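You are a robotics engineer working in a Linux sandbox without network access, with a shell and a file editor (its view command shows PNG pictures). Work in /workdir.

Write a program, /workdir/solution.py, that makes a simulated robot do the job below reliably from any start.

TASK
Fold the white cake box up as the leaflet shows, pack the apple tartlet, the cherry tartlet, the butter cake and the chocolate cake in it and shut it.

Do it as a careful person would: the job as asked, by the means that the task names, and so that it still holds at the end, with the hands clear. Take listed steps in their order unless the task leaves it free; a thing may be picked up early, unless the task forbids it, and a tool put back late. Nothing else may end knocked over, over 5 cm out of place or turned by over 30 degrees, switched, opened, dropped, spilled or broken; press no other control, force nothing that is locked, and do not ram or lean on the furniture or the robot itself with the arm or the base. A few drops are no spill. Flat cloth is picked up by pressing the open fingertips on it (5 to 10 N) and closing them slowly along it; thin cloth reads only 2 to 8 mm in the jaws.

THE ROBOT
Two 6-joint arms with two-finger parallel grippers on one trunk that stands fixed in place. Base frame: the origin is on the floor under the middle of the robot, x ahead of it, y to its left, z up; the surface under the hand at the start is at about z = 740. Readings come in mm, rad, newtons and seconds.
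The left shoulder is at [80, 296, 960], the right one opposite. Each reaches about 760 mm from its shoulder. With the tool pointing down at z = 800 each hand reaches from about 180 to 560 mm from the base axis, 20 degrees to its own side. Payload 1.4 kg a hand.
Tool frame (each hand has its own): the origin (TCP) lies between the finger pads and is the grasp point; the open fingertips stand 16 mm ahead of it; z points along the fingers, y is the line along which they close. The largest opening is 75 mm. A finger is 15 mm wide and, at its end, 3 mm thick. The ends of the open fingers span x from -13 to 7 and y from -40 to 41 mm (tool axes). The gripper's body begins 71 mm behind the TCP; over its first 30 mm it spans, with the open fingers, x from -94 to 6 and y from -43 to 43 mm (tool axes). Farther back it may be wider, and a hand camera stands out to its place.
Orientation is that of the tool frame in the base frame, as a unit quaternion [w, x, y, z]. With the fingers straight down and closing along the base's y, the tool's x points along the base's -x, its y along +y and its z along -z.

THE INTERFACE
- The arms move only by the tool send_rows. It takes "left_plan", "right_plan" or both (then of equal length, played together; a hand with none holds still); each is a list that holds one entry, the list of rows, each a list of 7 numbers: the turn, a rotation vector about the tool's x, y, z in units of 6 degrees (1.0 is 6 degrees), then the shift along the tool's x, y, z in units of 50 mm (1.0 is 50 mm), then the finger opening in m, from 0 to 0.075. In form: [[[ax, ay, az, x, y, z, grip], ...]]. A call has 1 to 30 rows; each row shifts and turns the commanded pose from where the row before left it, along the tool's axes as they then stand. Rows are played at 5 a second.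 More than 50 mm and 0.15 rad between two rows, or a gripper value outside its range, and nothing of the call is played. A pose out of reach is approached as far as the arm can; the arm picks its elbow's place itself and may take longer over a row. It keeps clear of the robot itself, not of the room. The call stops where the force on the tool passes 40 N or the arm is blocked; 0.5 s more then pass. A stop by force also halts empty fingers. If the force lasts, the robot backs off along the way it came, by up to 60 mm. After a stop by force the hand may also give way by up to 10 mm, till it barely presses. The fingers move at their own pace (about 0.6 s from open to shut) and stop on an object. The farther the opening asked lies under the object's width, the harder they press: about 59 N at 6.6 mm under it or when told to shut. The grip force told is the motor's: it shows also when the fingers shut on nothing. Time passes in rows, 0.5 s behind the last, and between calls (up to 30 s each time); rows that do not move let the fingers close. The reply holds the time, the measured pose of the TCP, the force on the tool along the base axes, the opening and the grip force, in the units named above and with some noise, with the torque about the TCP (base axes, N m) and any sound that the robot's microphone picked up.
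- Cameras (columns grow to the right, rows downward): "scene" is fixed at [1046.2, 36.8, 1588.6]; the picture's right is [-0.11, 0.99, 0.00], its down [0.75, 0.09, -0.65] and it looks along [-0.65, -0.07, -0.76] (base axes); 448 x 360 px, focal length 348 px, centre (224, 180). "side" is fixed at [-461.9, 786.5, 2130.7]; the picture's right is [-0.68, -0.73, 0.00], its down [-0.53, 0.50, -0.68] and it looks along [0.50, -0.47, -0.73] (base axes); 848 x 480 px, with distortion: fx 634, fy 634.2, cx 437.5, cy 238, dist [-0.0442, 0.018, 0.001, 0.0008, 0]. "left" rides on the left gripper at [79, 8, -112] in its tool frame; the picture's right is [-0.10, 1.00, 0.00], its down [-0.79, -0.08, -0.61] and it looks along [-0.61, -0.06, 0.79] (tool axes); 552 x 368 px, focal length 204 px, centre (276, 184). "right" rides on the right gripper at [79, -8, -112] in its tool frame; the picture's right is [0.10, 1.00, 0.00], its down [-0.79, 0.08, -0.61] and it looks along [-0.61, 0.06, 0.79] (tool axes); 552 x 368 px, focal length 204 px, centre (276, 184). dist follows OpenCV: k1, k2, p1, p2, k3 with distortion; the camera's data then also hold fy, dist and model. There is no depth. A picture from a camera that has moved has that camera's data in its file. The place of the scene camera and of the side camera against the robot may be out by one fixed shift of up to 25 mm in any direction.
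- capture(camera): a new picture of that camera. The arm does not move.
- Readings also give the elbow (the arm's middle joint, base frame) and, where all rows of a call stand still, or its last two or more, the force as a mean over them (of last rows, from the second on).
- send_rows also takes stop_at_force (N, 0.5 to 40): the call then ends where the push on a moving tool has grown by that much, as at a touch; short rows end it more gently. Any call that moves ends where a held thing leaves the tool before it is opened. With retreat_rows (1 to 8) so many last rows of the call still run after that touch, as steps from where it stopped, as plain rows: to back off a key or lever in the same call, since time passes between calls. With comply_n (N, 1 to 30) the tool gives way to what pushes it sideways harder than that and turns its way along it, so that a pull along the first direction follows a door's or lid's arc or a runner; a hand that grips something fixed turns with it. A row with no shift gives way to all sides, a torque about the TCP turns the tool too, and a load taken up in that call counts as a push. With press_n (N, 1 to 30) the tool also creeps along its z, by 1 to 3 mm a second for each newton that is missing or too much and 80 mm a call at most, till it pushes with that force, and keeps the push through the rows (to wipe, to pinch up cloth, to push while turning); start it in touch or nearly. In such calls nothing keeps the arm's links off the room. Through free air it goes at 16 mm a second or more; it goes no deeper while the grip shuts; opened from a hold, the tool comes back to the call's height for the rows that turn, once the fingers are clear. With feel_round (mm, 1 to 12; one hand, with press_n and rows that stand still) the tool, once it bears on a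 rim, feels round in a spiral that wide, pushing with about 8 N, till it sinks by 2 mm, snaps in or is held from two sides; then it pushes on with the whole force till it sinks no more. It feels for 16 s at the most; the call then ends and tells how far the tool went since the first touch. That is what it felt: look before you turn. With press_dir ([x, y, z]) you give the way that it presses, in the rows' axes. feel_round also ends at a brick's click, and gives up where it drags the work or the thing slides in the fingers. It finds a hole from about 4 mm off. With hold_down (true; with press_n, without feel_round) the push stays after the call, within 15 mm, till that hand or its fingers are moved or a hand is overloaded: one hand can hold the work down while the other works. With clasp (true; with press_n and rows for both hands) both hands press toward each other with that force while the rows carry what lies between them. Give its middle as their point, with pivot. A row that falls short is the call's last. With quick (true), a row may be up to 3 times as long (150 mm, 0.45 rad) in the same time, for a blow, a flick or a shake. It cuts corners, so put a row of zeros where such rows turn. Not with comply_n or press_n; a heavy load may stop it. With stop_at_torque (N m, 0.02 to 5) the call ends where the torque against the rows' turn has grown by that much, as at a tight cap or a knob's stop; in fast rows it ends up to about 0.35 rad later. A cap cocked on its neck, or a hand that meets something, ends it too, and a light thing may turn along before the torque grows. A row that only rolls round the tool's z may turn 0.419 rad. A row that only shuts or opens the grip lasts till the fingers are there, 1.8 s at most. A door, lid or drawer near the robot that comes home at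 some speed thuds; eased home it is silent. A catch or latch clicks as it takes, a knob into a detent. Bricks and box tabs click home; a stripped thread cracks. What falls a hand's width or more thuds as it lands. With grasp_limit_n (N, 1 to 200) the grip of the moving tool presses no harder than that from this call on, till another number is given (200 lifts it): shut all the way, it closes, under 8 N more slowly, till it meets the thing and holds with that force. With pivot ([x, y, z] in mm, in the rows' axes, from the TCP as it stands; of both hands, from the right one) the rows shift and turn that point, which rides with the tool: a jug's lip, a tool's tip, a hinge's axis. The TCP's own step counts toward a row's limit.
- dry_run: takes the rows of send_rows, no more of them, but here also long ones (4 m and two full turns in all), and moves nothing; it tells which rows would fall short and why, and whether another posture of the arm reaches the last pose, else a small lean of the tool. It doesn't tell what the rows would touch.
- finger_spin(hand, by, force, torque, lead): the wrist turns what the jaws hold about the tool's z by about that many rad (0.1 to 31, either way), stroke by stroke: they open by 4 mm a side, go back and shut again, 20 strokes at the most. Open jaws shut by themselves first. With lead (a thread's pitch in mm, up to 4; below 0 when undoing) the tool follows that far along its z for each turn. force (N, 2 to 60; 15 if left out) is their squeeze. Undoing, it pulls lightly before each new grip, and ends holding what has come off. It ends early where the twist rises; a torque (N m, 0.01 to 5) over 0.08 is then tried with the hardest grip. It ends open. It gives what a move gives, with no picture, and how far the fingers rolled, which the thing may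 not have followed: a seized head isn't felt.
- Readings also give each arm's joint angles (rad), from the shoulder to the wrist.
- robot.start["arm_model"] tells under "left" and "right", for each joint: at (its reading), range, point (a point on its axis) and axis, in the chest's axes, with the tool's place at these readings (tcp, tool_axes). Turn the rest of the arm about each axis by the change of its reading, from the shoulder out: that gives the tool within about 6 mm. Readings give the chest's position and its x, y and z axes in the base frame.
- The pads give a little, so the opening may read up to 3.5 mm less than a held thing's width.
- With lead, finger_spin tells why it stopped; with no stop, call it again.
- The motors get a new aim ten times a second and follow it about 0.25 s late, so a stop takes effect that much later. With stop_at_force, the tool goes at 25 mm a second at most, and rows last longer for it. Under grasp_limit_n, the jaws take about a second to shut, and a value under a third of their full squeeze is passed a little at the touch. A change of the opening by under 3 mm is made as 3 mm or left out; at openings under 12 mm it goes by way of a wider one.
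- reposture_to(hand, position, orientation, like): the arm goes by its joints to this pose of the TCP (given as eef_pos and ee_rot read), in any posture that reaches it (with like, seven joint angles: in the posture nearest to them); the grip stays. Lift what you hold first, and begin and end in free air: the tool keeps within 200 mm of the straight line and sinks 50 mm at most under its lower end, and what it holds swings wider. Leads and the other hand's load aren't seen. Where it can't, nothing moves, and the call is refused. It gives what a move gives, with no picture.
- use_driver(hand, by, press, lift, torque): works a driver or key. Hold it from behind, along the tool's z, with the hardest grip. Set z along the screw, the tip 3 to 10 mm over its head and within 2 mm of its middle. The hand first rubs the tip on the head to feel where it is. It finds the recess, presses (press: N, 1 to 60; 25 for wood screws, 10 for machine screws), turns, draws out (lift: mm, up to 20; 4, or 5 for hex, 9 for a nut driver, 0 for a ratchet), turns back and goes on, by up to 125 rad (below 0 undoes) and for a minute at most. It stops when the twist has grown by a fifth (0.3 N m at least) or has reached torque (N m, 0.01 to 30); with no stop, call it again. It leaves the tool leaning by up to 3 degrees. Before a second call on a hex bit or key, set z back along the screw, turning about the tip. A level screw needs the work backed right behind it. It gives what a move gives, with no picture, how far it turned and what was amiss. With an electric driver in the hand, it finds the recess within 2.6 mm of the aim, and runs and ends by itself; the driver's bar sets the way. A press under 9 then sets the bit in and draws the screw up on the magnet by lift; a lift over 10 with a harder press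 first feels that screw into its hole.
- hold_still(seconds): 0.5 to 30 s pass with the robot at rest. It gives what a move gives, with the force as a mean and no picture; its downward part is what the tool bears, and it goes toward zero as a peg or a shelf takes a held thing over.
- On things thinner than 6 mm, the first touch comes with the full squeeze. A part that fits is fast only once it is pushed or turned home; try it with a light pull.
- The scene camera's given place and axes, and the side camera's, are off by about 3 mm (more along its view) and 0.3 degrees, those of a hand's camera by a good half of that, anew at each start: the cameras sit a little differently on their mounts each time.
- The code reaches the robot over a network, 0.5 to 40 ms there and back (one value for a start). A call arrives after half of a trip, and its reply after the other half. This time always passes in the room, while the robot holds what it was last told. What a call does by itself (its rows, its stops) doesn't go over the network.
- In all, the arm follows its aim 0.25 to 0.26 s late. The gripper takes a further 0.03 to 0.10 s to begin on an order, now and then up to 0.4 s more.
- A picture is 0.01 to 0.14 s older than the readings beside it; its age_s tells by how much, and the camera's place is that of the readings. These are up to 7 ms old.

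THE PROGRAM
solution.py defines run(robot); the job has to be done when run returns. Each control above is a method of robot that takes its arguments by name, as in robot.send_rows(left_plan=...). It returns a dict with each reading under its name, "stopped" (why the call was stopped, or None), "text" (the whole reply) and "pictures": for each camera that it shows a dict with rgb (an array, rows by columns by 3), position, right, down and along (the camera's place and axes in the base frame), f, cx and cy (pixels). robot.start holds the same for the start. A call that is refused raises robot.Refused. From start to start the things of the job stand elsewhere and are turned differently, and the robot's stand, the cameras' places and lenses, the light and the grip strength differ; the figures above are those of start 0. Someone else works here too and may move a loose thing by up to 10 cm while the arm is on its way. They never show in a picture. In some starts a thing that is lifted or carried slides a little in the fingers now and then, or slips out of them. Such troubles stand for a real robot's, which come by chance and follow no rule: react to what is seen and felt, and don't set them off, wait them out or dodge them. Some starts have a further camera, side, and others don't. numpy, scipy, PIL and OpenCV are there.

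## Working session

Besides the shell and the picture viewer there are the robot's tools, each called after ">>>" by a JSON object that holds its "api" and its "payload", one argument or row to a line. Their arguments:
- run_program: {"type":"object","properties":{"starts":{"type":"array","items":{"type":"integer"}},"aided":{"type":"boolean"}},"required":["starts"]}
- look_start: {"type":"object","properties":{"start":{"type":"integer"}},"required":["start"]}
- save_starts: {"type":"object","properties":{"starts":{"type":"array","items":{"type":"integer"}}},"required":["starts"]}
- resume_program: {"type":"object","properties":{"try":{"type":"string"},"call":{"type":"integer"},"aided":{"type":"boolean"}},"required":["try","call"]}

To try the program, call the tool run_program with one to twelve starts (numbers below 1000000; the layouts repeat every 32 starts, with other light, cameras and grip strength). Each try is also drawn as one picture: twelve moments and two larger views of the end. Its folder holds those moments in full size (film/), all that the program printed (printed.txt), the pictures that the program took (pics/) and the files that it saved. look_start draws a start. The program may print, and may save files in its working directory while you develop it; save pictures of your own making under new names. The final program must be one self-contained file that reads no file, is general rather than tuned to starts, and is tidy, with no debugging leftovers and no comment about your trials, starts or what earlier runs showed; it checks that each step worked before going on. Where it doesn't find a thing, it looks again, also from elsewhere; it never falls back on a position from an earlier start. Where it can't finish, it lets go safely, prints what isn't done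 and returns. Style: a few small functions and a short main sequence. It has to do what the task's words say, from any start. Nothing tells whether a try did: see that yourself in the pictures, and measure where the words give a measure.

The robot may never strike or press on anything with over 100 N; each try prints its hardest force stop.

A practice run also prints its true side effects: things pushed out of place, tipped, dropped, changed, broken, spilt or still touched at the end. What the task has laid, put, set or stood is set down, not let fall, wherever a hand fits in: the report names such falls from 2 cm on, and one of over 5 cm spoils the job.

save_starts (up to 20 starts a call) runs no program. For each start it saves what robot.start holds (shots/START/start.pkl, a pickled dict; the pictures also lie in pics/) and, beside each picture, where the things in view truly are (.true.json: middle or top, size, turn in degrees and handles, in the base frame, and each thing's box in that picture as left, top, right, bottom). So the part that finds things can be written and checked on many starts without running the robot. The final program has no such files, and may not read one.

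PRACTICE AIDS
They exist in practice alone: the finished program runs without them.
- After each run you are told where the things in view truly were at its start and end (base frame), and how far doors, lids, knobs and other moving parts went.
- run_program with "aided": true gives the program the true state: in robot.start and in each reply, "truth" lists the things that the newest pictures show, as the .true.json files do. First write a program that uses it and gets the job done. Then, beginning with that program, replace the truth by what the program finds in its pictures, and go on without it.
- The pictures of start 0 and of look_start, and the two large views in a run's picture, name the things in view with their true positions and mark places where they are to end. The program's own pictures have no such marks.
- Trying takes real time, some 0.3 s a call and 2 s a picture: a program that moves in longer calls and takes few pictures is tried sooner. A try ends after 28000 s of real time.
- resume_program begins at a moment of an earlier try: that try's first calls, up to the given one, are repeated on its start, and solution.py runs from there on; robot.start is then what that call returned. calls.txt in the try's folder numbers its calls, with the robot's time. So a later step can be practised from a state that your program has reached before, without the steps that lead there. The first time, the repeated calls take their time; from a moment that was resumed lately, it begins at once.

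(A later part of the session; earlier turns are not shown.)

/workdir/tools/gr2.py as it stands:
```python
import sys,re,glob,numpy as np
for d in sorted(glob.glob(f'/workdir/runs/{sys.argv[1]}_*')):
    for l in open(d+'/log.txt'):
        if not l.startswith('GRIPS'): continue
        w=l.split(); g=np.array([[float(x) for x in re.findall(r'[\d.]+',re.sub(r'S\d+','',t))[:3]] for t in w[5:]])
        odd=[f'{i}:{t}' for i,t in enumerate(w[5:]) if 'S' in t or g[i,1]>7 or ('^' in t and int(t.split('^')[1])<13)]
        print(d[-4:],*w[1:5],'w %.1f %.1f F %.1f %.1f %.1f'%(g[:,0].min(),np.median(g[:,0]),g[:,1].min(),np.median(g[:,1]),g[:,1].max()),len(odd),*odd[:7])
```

>>> {"api": "run_program", "payload": {
  "starts": [1190,1290,1356,1153],
  "aided": true
}}

```text
start 1190: the program ran to its end; ended at 1093 s after 696 calls; force stops 0; side effects: none; picture: runs/069_start1190/film.png
truly, at the start (base frame, mm): white cake box middle [405.0, -21.0, 741.0], turned -102.0 degrees; apple tartlet middle [394.0, 322.0, 757.0], turned -24.0 degrees; white cake box inside top [407.0, -21.0, 743.0], turned -102.0 degrees; cherry tartlet middle [429.0, 401.0, 757.0], turned 16.0 degrees; butter cake middle [332.0, -402.0, 757.0], turned 2.0 degrees; chocolate cake middle [416.0, -385.0, 757.0], turned 42.0 degrees; white cake box right side middle [381.0, -129.0, 741.0], turned to 0.0 degrees (shut 90.0, open 0.0); white cake box right front ear middle [284.0, -107.0, 741.0], turned to -0.0 degrees (shut 90.0, open 0.0); white cake box right back ear middle [476.0, -149.0, 741.0], turned to 0.0 degrees (shut 90.0, open 0.0); white cake box inner wall middle [258.0, 12.0, 741.0], turned to 0.0 degrees (shut 90.0, open 0.0); white cake box left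 front ear middle [331.0, 108.0, 741.0], turned to -0.0 degrees (shut 90.0, open 0.0); white cake box wall top middle [283.0, 6.0, 741.0], turned to -0.0 degrees (shut 90.0, open 0.0); white cake box front wall middle [310.0, 0.0, 741.0], turned to -0.0 degrees (shut 90.0, open 0.0); white cake box back wall middle [501.0, -42.0, 741.0], turned to -0.0 degrees (shut 90.0, open 0.0); white cake box left side middle [429.0, 87.0, 741.0], turned to 0.0 degrees (shut 90.0, open 0.0); white cake box right lid wing middle [572.0, -160.0, 741.0], turned to 0.0 degrees (shut 90.0, open 0.0)
truly, at the end (base frame, mm): white cake box middle [405.0, -21.0, 741.0], turned -102.0 degrees; apple tartlet middle [388.0, 319.0, 757.0], turned -30.0 degrees; white cake box inside top [407.0, -21.0, 743.0], turned -102.0 degrees; cherry tartlet middle [418.0, 395.0, 757.0], turned 17.0 degrees; butter cake middle [323.0, -401.0, 757.0], turned 4.0 degrees; chocolate cake middle [407.0, -383.0, 757.0], turned 38.0 degrees; cake board middle [374.0, -393.0, 744.0], turned -78.0 degrees; tartlet board middle [412.0, 361.0, 744.0], turned -24.0 degrees; white cake box left front ear middle [331.0, 108.0, 741.0], turned to -0.0 degrees (shut 90.0, open 0.0); white cake box right front ear middle [284.0, -107.0, 741.0], turned to -0.0 degrees (shut 90.0, open 0.0); white cake box right side middle [381.0, -129.0, 741.0], turned to 0.0 degrees (shut 90.0, open 0.0); white cake box right back ear middle [476.0, -149.0, 741.0], turned to 0.0 degrees (shut 90.0, open 0.0); white cake box left side middle [429.0, 87.0, 741.0], turned to 0.0 degrees (shut 90.0, open 0.0); white cake box inner wall middle [258.0, 12.0, 741.0], turned to 0.0 degrees (shut 90.0, open 0.0); white cake box wall top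 middle [283.0, 6.0, 741.0], turned to -0.0 degrees (shut 90.0, open 0.0); white cake box right lid wing middle [572.0, -160.0, 741.0], turned to 0.0 degrees (shut 90.0, open 0.0)
truly, parts that move: white cake box right side turns from 90 (shut) to 0 (open) degrees: 0 at the start, 0 to 0 on the way, 0 at the end; white cake box right front ear turns from 90 (shut) to 0 (open) degrees: -0 at the start, -0 to -0 on the way, -0 at the end; white cake box right back ear turns from 90 (shut) to 0 (open) degrees: 0 at the start, 0 to 0 on the way, 0 at the end; white cake box inner wall turns from 90 (shut) to 0 (open) degrees: 0 at the start, 0 to 0 on the way, 0 at the end; white cake box left front ear turns from 90 (shut) to 0 (open) degrees: -0 at the start, -0 to -0 on the way, -0 at the end; white cake box wall top turns from 90 (shut) to 0 (open) degrees: -0 at the start, -0 to -0 on the way, -0 at the end; white cake box front wall turns from 90 (shut) to 0 (open) degrees: -0 at the start, -0 to -0 on the way, -0 at the end; white cake box back wall turns from 90 (shut) to 0 (open) degrees: -0 at the start, -0 to -0 on the way, -0 at the end

start 1290: the program ran to its end; ended at 1127 s after 750 calls; force stops 0; side effects: none; picture: runs/069_start1290/film.png
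truly, at the start (base frame, mm): white cake box middle [391.0, 61.0, 741.0], turned -112.0 degrees; apple tartlet middle [317.0, 340.0, 757.0], turned -79.0 degrees; white cake box inside top [392.0, 60.0, 743.0], turned -112.0 degrees; cherry tartlet middle [401.0, 357.0, 757.0], turned -39.0 degrees; butter cake middle [327.0, -239.0, 757.0], turned -57.0 degrees; chocolate cake middle [385.0, -303.0, 757.0], turned -17.0 degrees; white cake box right side middle [349.0, -41.0, 741.0], turned to 0.0 degrees (shut 90.0, open 0.0); white cake box right front ear middle [257.0, -3.0, 741.0], turned to -0.0 degrees (shut 90.0, open 0.0); white cake box right back ear middle [439.0, -78.0, 741.0], turned to 0.0 degrees (shut 90.0, open 0.0); white cake box left front ear middle [340.0, 201.0, 741.0], turned to -0.0 degrees (shut 90.0, open 0.0); white cake box wall top middle [276.0, 108.0, 741.0], turned to -0.0 degrees (shut 90.0, open 0.0); white cake box inner wall middle [251.0, 118.0, 741.0], turned to 0.0 degrees (shut 90.0, open 0.0); white cake box front wall middle [300.0, 98.0, 741.0], turned to -0.0 degrees (shut 90.0, open 0.0); cake board middle [356.0, -271.0, 744.0], turned -137.0 degrees; white cake box back wall middle [481.0, 24.0, 741.0], turned to -0.0 degrees (shut 90.0, open 0.0); white cake box right lid wing middle [532.0, -105.0, 741.0], turned to 0.0 degrees (shut 90.0, open 0.0)
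truly, at the end (base frame, mm): white cake box middle [391.0, 61.0, 741.0], turned -112.0 degrees; apple tartlet middle [307.0, 339.0, 757.0], turned -67.0 degrees; white cake box inside top [392.0, 60.0, 743.0], turned -112.0 degrees; cherry tartlet middle [381.0, 356.0, 757.0], turned -44.0 degrees; butter cake middle [320.0, -236.0, 757.0], turned -46.0 degrees; chocolate cake middle [382.0, -305.0, 757.0], turned -11.0 degrees; tartlet board middle [358.0, 347.0, 744.0], turned -79.0 degrees; cake board middle [356.0, -270.0, 744.0], turned -138.0 degrees; white cake box left front ear middle [340.0, 201.0, 741.0], turned to -0.0 degrees (shut 90.0, open 0.0); white cake box inner wall middle [251.0, 118.0, 741.0], turned to 0.0 degrees (shut 90.0, open 0.0); white cake box left side middle [433.0, 163.0, 741.0], turned to 0.0 degrees (shut 90.0, open 0.0); white cake box wall top middle [276.0, 108.0, 741.0], turned to -0.0 degrees (shut 90.0, open 0.0); white cake box front wall middle [300.0, 98.0, 741.0], turned to -0.0 degrees (shut 90.0, open 0.0); white cake box right back ear middle [439.0, -78.0, 741.0], turned to 0.0 degrees (shut 90.0, open 0.0); white cake box right side middle [349.0, -41.0, 741.0], turned to 0.0 degrees (shut 90.0, open 0.0); white cake box left back ear middle [523.0, 125.0, 741.0], turned to 0.0 degrees (shut 90.0, open 0.0)
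truly, parts that move: white cake box right side turns from 90 (shut) to 0 (open) degrees: 0 at the start, 0 to 0 on the way, 0 at the end; white cake box right front ear turns from 90 (shut) to 0 (open) degrees: -0 at the start, -0 to -0 on the way, -0 at the end; white cake box right back ear turns from 90 (shut) to 0 (open) degrees: 0 at the start, 0 to 0 on the way, 0 at the end; white cake box left front ear turns from 90 (shut) to 0 (open) degrees: -0 at the start, -0 to -0 on the way, -0 at the end; white cake box wall top turns from 90 (shut) to 0 (open) degrees: -0 at the start, -0 to -0 on the way, -0 at the end; white cake box inner wall turns from 90 (shut) to 0 (open) degrees: 0 at the start, 0 to 0 on the way, 0 at the end; white cake box front wall turns from 90 (shut) to 0 (open) degrees: -0 at the start, -0 to -0 on the way, -0 at the end; white cake box back wall turns from 90 (shut) to 0 (open) degrees: -0 at the start, -0 to -0 on the way, -0 at the end

start 1356: the program crashed; ended at 876 s after 574 calls; force stops 0; side effects: none; picture: runs/069_start1356/film.png
truly, at the start (base frame, mm): white cake box middle [447.0, -102.0, 741.0], turned -57.0 degrees; apple tartlet middle [442.0, 166.0, 757.0], turned 64.0 degrees; white cake box inside top [449.0, -101.0, 743.0], turned -57.0 degrees; cherry tartlet middle [365.0, 204.0, 757.0], turned 104.0 degrees; butter cake middle [332.0, -412.0, 757.0], turned -16.0 degrees; chocolate cake middle [418.0, -421.0, 757.0], turned 24.0 degrees; white cake box right front ear middle [423.0, -248.0, 741.0], turned to -0.0 degrees (shut 90.0, open 0.0); white cake box inner wall middle [321.0, -184.0, 741.0], turned to 0.0 degrees (shut 90.0, open 0.0); white cake box left front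 ear middle [304.0, -64.0, 741.0], turned to -0.0 degrees (shut 90.0, open 0.0); cake board middle [375.0, -416.0, 744.0], turned -96.0 degrees; white cake box left side middle [387.0, -9.0, 741.0], turned to 0.0 degrees (shut 90.0, open 0.0); white cake box wall top middle [343.0, -169.0, 741.0], turned to -0.0 degrees (shut 90.0, open 0.0); white cake box front wall middle [365.0, -155.0, 741.0], turned to -0.0 degrees (shut 90.0, open 0.0); tartlet board middle [403.0, 185.0, 744.0], turned 64.0 degrees; white cake box left back ear middle [469.0, 44.0, 741.0], turned to 0.0 degrees (shut 90.0, open 0.0); white cake box right side middle [507.0, -194.0, 741.0], turned to 0.0 degrees (shut 90.0, open 0.0)
truly, at the end (base frame, mm): white cake box middle [447.0, -102.0, 741.0], turned -57.0 degrees; apple tartlet middle [437.0, 167.0, 757.0], turned 62.0 degrees; white cake box inside top [449.0, -101.0, 743.0], turned -57.0 degrees; cherry tartlet middle [359.0, 208.0, 757.0], turned 104.0 degrees; butter cake middle [313.0, -405.0, 757.0], turned -12.0 degrees; chocolate cake middle [388.0, -414.0, 757.0], turned 24.0 degrees; cake board middle [375.0, -416.0, 744.0], turned -96.0 degrees; white cake box right front ear middle [423.0, -248.0, 741.0], turned to -0.0 degrees (shut 90.0, open 0.0); white cake box right side middle [507.0, -194.0, 741.0], turned to 0.0 degrees (shut 90.0, open 0.0); white cake box inner wall middle [321.0, -184.0, 741.0], turned to 0.0 degrees (shut 90.0, open 0.0); white cake box wall top middle [343.0, -169.0, 741.0], turned to -0.0 degrees (shut 90.0, open 0.0); white cake box front wall middle [365.0, -155.0, 741.0], turned to -0.0 degrees (shut 90.0, open 0.0); tartlet board middle [401.0, 186.0, 744.0], turned 63.0 degrees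; white cake box right back ear middle [589.0, -141.0, 741.0], turned to 0.0 degrees (shut 90.0, open 0.0); white cake box left front ear middle [304.0, -64.0, 741.0], turned to -0.0 degrees (shut 90.0, open 0.0); white cake box back wall middle [529.0, -48.0, 741.0], turned to -0.0 degrees (shut 90.0, open 0.0)
truly, parts that move: white cake box right front ear turns from 90 (shut) to 0 (open) degrees: -0 at the start, -0 to -0 on the way, -0 at the end; white cake box inner wall turns from 90 (shut) to 0 (open) degrees: 0 at the start, 0 to 0 on the way, 0 at the end; white cake box left front ear turns from 90 (shut) to 0 (open) degrees: -0 at the start, -0 to -0 on the way, -0 at the end; white cake box left side turns from 90 (shut) to 0 (open) degrees: 0 at the start, 0 to 0 on the way, 0 at the end; white cake box wall top turns from 90 (shut) to 0 (open) degrees: -0 at the start, -0 to -0 on the way, -0 at the end; white cake box front wall turns from 90 (shut) to 0 (open) degrees: -0 at the start, -0 to -0 on the way, -0 at the end; white cake box left back ear turns from 90 (shut) to 0 (open) degrees: 0 at the start, 0 to 0 on the way, 0 at the end; white cake box right side turns from 90 (shut) to 0 (open) degrees: 0 at the start, 0 to 0 on the way, 0 at the end
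Traceback (most recent call last):
  File "solution.py", line 1860, in run
    seen, presses = cake_near(view, top), np.r_[np.zeros(9), 2, 4, 6, 7, 7]
                    ~~~~~~~~~^^^^^^^^^^^
  File "solution.py", line 1483, in cake_near
    raise Trouble('a cake is not where it was')
<run_path>.Trouble: a cake is not where it was

start 1153: the program ran to its end; ended at 1238 s after 811 calls; force stops 0; side effects: none; picture: runs/069_start1153/film.png
truly, at the start (base frame, mm): white cake box middle [429.0, -17.0, 741.0], turned -68.0 degrees; apple tartlet middle [360.0, 259.0, 757.0], turned 4.0 degrees; white cake box inside top [431.0, -17.0, 743.0], turned -68.0 degrees; cherry tartlet middle [354.0, 345.0, 757.0], turned 44.0 degrees; butter cake middle [531.0, -291.0, 757.0], turned -100.0 degrees; chocolate cake middle [531.0, -377.0, 757.0], turned -60.0 degrees; white cake box right front ear middle [377.0, -157.0, 741.0], turned to -0.0 degrees (shut 90.0, open 0.0); white cake box wall top middle [313.0, -64.0, 741.0], turned to -0.0 degrees (shut 90.0, open 0.0); white cake box inner wall middle [289.0, -73.0, 741.0], turned to 0.0 degrees (shut 90.0, open 0.0); white cake box front wall middle [338.0, -54.0, 741.0], turned to -0.0 degrees (shut 90.0, open 0.0); white cake box right side middle [470.0, -120.0, 741.0], turned to 0.0 degrees (shut 90.0, open 0.0); white cake box left front ear middle [295.0, 48.0, 741.0], turned to -0.0 degrees (shut 90.0, open 0.0); white cake box left side middle [388.0, 85.0, 741.0], turned to 0.0 degrees (shut 90.0, open 0.0); white cake box right back ear middle [560.0, -84.0, 741.0], turned to 0.0 degrees (shut 90.0, open 0.0); tartlet board middle [357.0, 302.0, 744.0], turned 4.0 degrees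; cake board middle [531.0, -334.0, 744.0], turned -180.0 degrees
truly, at the end (base frame, mm): white cake box middle [429.0, -17.0, 741.0], turned -68.0 degrees; apple tartlet middle [345.0, 250.0, 757.0], turned 0.0 degrees; white cake box inside top [431.0, -17.0, 743.0], turned -68.0 degrees; cherry tartlet middle [325.0, 315.0, 757.0], turned 44.0 degrees; butter cake middle [522.0, -292.0, 757.0], turned -105.0 degrees; chocolate cake middle [529.0, -368.0, 757.0], turned -64.0 degrees; tartlet board middle [357.0, 302.0, 744.0], turned 4.0 degrees; white cake box right front ear middle [377.0, -157.0, 741.0], turned to -0.0 degrees (shut 90.0, open 0.0); cake board middle [528.0, -332.0, 744.0], turned 178.0 degrees; white cake box inner wall middle [289.0, -73.0, 741.0], turned to 0.0 degrees (shut 90.0, open 0.0); white cake box wall top middle [313.0, -64.0, 741.0], turned to -0.0 degrees (shut 90.0, open 0.0); white cake box right side middle [470.0, -120.0, 741.0], turned to 0.0 degrees (shut 90.0, open 0.0); white cake box left side middle [388.0, 85.0, 741.0], turned to 0.0 degrees (shut 90.0, open 0.0); white cake box front wall middle [338.0, -54.0, 741.0], turned to -0.0 degrees (shut 90.0, open 0.0); white cake box left back ear middle [478.0, 121.0, 741.0], turned to 0.0 degrees (shut 90.0, open 0.0); white cake box left front ear middle [295.0, 48.0, 741.0], turned to -0.0 degrees (shut 90.0, open 0.0)
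truly, parts that move: white cake box right front ear turns from 90 (shut) to 0 (open) degrees: -0 at the start, -0 to -0 on the way, -0 at the end; white cake box wall top turns from 90 (shut) to 0 (open) degrees: -0 at the start, -0 to -0 on the way, -0 at the end; white cake box inner wall turns from 90 (shut) to 0 (open) degrees: 0 at the start, 0 to 0 on the way, 0 at the end; white cake box front wall turns from 90 (shut) to 0 (open) degrees: -0 at the start, -0 to -0 on the way, -0 at the end; white cake box right side turns from 90 (shut) to 0 (open) degrees: 0 at the start, 0 to 0 on the way, 0 at the end; white cake box left front ear turns from 90 (shut) to 0 (open) degrees: -0 at the start, -0 to -0 on the way, -0 at the end; white cake box left side turns from 90 (shut) to 0 (open) degrees: 0 at the start, 0 to 0 on the way, 0 at the end; white cake box right back ear turns from 90 (shut) to 0 (open) degrees: 0 at the start, 0 to 0 on the way, 0 at the end
```

```bash
cd /workdir; python3 tools/gr2.py 069 | cut -c1-330
```

```text
1153 P455 0 left 0 w 43.6 44.5 F 0.0 2.2 10.5 40 0:44.5/3.6S7/2.3 1:45.7/0.1S7/1.9 2:43.7/3.2S7/2.0 4:43.9/2.9S7/2.0 5:43.9/2.7S7/2.0 7:44.5/2.1S7/2.0 8:43.9/3.3S7/2.0
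1153 P46 1 left 0 w 44.3 45.7 F 0.8 1.6 9.1 30 0:44.3/3.3S7/1.9 1:44.6/9.1/2.7>45.7/0.0^0 3:44.6/1.8S7/2.1 5:44.8/1.3S7/2.1 6:44.6/2.2S7/2.1 7:45.7/1.2S7/2.1 8:44.6/3.0S7/2.0
1153 P445 2 right 28 w 42.7 44.3 F 0.5 1.9 4.4 38 0:44.3/0.5S7/2.1 1:44.5/1.8S7/2.2 2:44.5/1.8S7/2.2 3:44.5/1.7S7/2.2 4:44.5/2.1S7/2.2 6:44.5/1.0S7/2.2 8:42.8/3.2S7/2.0
1153 P45 3 right 0 w 43.2 43.7 F 0.0 3.3 5.6 28 0:43.2/5.6S7/2.1 1:43.4/4.8S7/2.5 2:43.4/5.6S7/1.9 4:43.6/4.8S7/2.0 5:45.0/0.0S7/2.1 7:43.7/3.3S7/2.4 8:43.7/3.3S7/2.0
1190 P46 0 left 0 w 45.2 46.0 F 2.2 3.0 4.0 43 0:45.2/3.4S7/2.0 1:46.0/2.8S7/2.2 2:45.6/3.2S7/2.1 3:45.6/3.5S7/2.3 4:45.6/2.9S7/2.1 5:45.2/2.8S7/2.1 6:46.0/3.6S7/2.2
1190 P445 1 left 0 w 44.1 44.1 F 3.3 4.6 5.7 42 0:44.5/5.2S7/2.3 1:44.5/4.2S7/2.3 2:44.5/3.5S7/2.2 3:44.5/4.6S7/2.3 4:44.5/4.3S7/2.2 5:44.5/4.3S7/2.1 6:44.5/5.4S7/2.3
1190 P45 2 right 0 w 44.5 44.8 F 2.6 3.4 4.3 43 0:44.5/3.7S7/2.0 1:44.8/2.6S7/2.3 2:44.5/3.3S7/2.0 3:44.5/3.5S7/2.1 4:44.8/2.8S7/2.1 5:44.8/3.9S7/2.2 6:44.5/3.4S7/2.0
1190 P455 3 right 0 w 44.8 45.2 F 2.0 2.9 3.6 41 1:45.2/3.1S7/1.8 2:45.6/2.8S7/2.4 3:45.2/2.8S7/1.8 4:45.6/2.9S7/2.4 5:45.2/3.6S7/2.2 6:44.8/3.0S7/2.1 8:44.8/3.5S7/2.1
1290 P45 0 left 0 w 42.6 43.7 F 0.0 5.7 10.4 34 0:42.6/6.2S7/1.8 1:46.2/1.6S7/2.5 2:43.5/6.1S7/2.3 3:43.5/6.4S7/1.9 4:42.8/6.7S7/2.1 5:42.8/6.9S7/1.9 6:43.3/6.4S7/1.9
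1290 P455 1 left 0 w 43.3 44.7 F 0.2 2.1 12.2 37 0:45.4/0.4S7/2.0 2:44.1/9.9/2.7>45.6/2.3^12 3:43.3/4.4S7/1.9 4:45.1/1.3S7/2.1 6:44.9/2.0S7/2.3 7:46.0/0.2S7/6.7 8:44.7/2.0S7/2.1
1290 P46 2 right 0 w 44.5 44.9 F 0.0 2.0 3.2 45 0:46.4/1.5/2.6>46.0/2.2S1^1 1:44.9/2.2S7/2.1 2:44.9/2.3S7/2.1 3:44.7/2.1S7/2.0 4:44.7/2.4S7/2.1 5:46.0/1.2S7/2.2 6:44.7/1.6S7/2.5
1290 P445 3 right 0 w 41.8 44.3 F 1.0 1.6 8.2 45 0:41.8/8.2S7/1.9 1:44.1/1.1S7/1.9 2:44.9/1.6/2.6>45.6/5.2S1^1 3:43.9/2.5S7/2.2 4:43.3/2.2S7/2.0 5:44.3/1.6S7/2.1 6:44.3/1.3S7/2.2
1356 P45 0 left 0 w 43.7 44.5 F 0.1 4.4 6.3 44 0:44.9/4.7S7/2.0 1:44.9/4.2S7/1.9 2:44.5/4.6S7/2.0 3:44.5/3.9S7/2.0 4:43.7/5.2S7/2.3 5:43.7/4.9S7/1.8 6:44.1/4.1S7/2.0
1356 P455 1 left 0 w 44.1 44.9 F 3.0 3.8 5.8 45 0:44.5/4.4S7/2.0 1:45.2/3.2S7/2.2 2:44.9/3.3S7/2.0 3:44.9/4.1S7/2.1 4:44.9/3.4S7/1.9 5:44.9/3.8S7/2.1 6:44.9/3.7S7/1.9
1356 P46 2 right 0 w 44.9 45.2 F 1.7 3.1 4.1 24 1:45.6/2.7S7/2.1 2:45.6/2.6S7/2.1 3:44.9/2.5S7/2.0 6:45.6/2.4S7/2.0 9:45.6/2.4S7/2.1 10:45.6/3.2S7/2.1 11:45.2/3.4S7/2.5
```

```bash
cd /workdir; ls; wc -l src/*.py
```

```text
dev
pics
runs
shots
solution.py
src
start0
tools
view
   128 src/a_geo.py
    74 src/b_box.py
   164 src/c_arm.py
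   178 src/d_vis.py
   111 src/dbg.py
   243 src/e_rig.py
   107 src/f_find.py
   254 src/g_plan.py
   288 src/h_fold.py
   102 src/i_pack.py
   130 src/j_shut.py
    61 src/k_main.py
  1840 total
```

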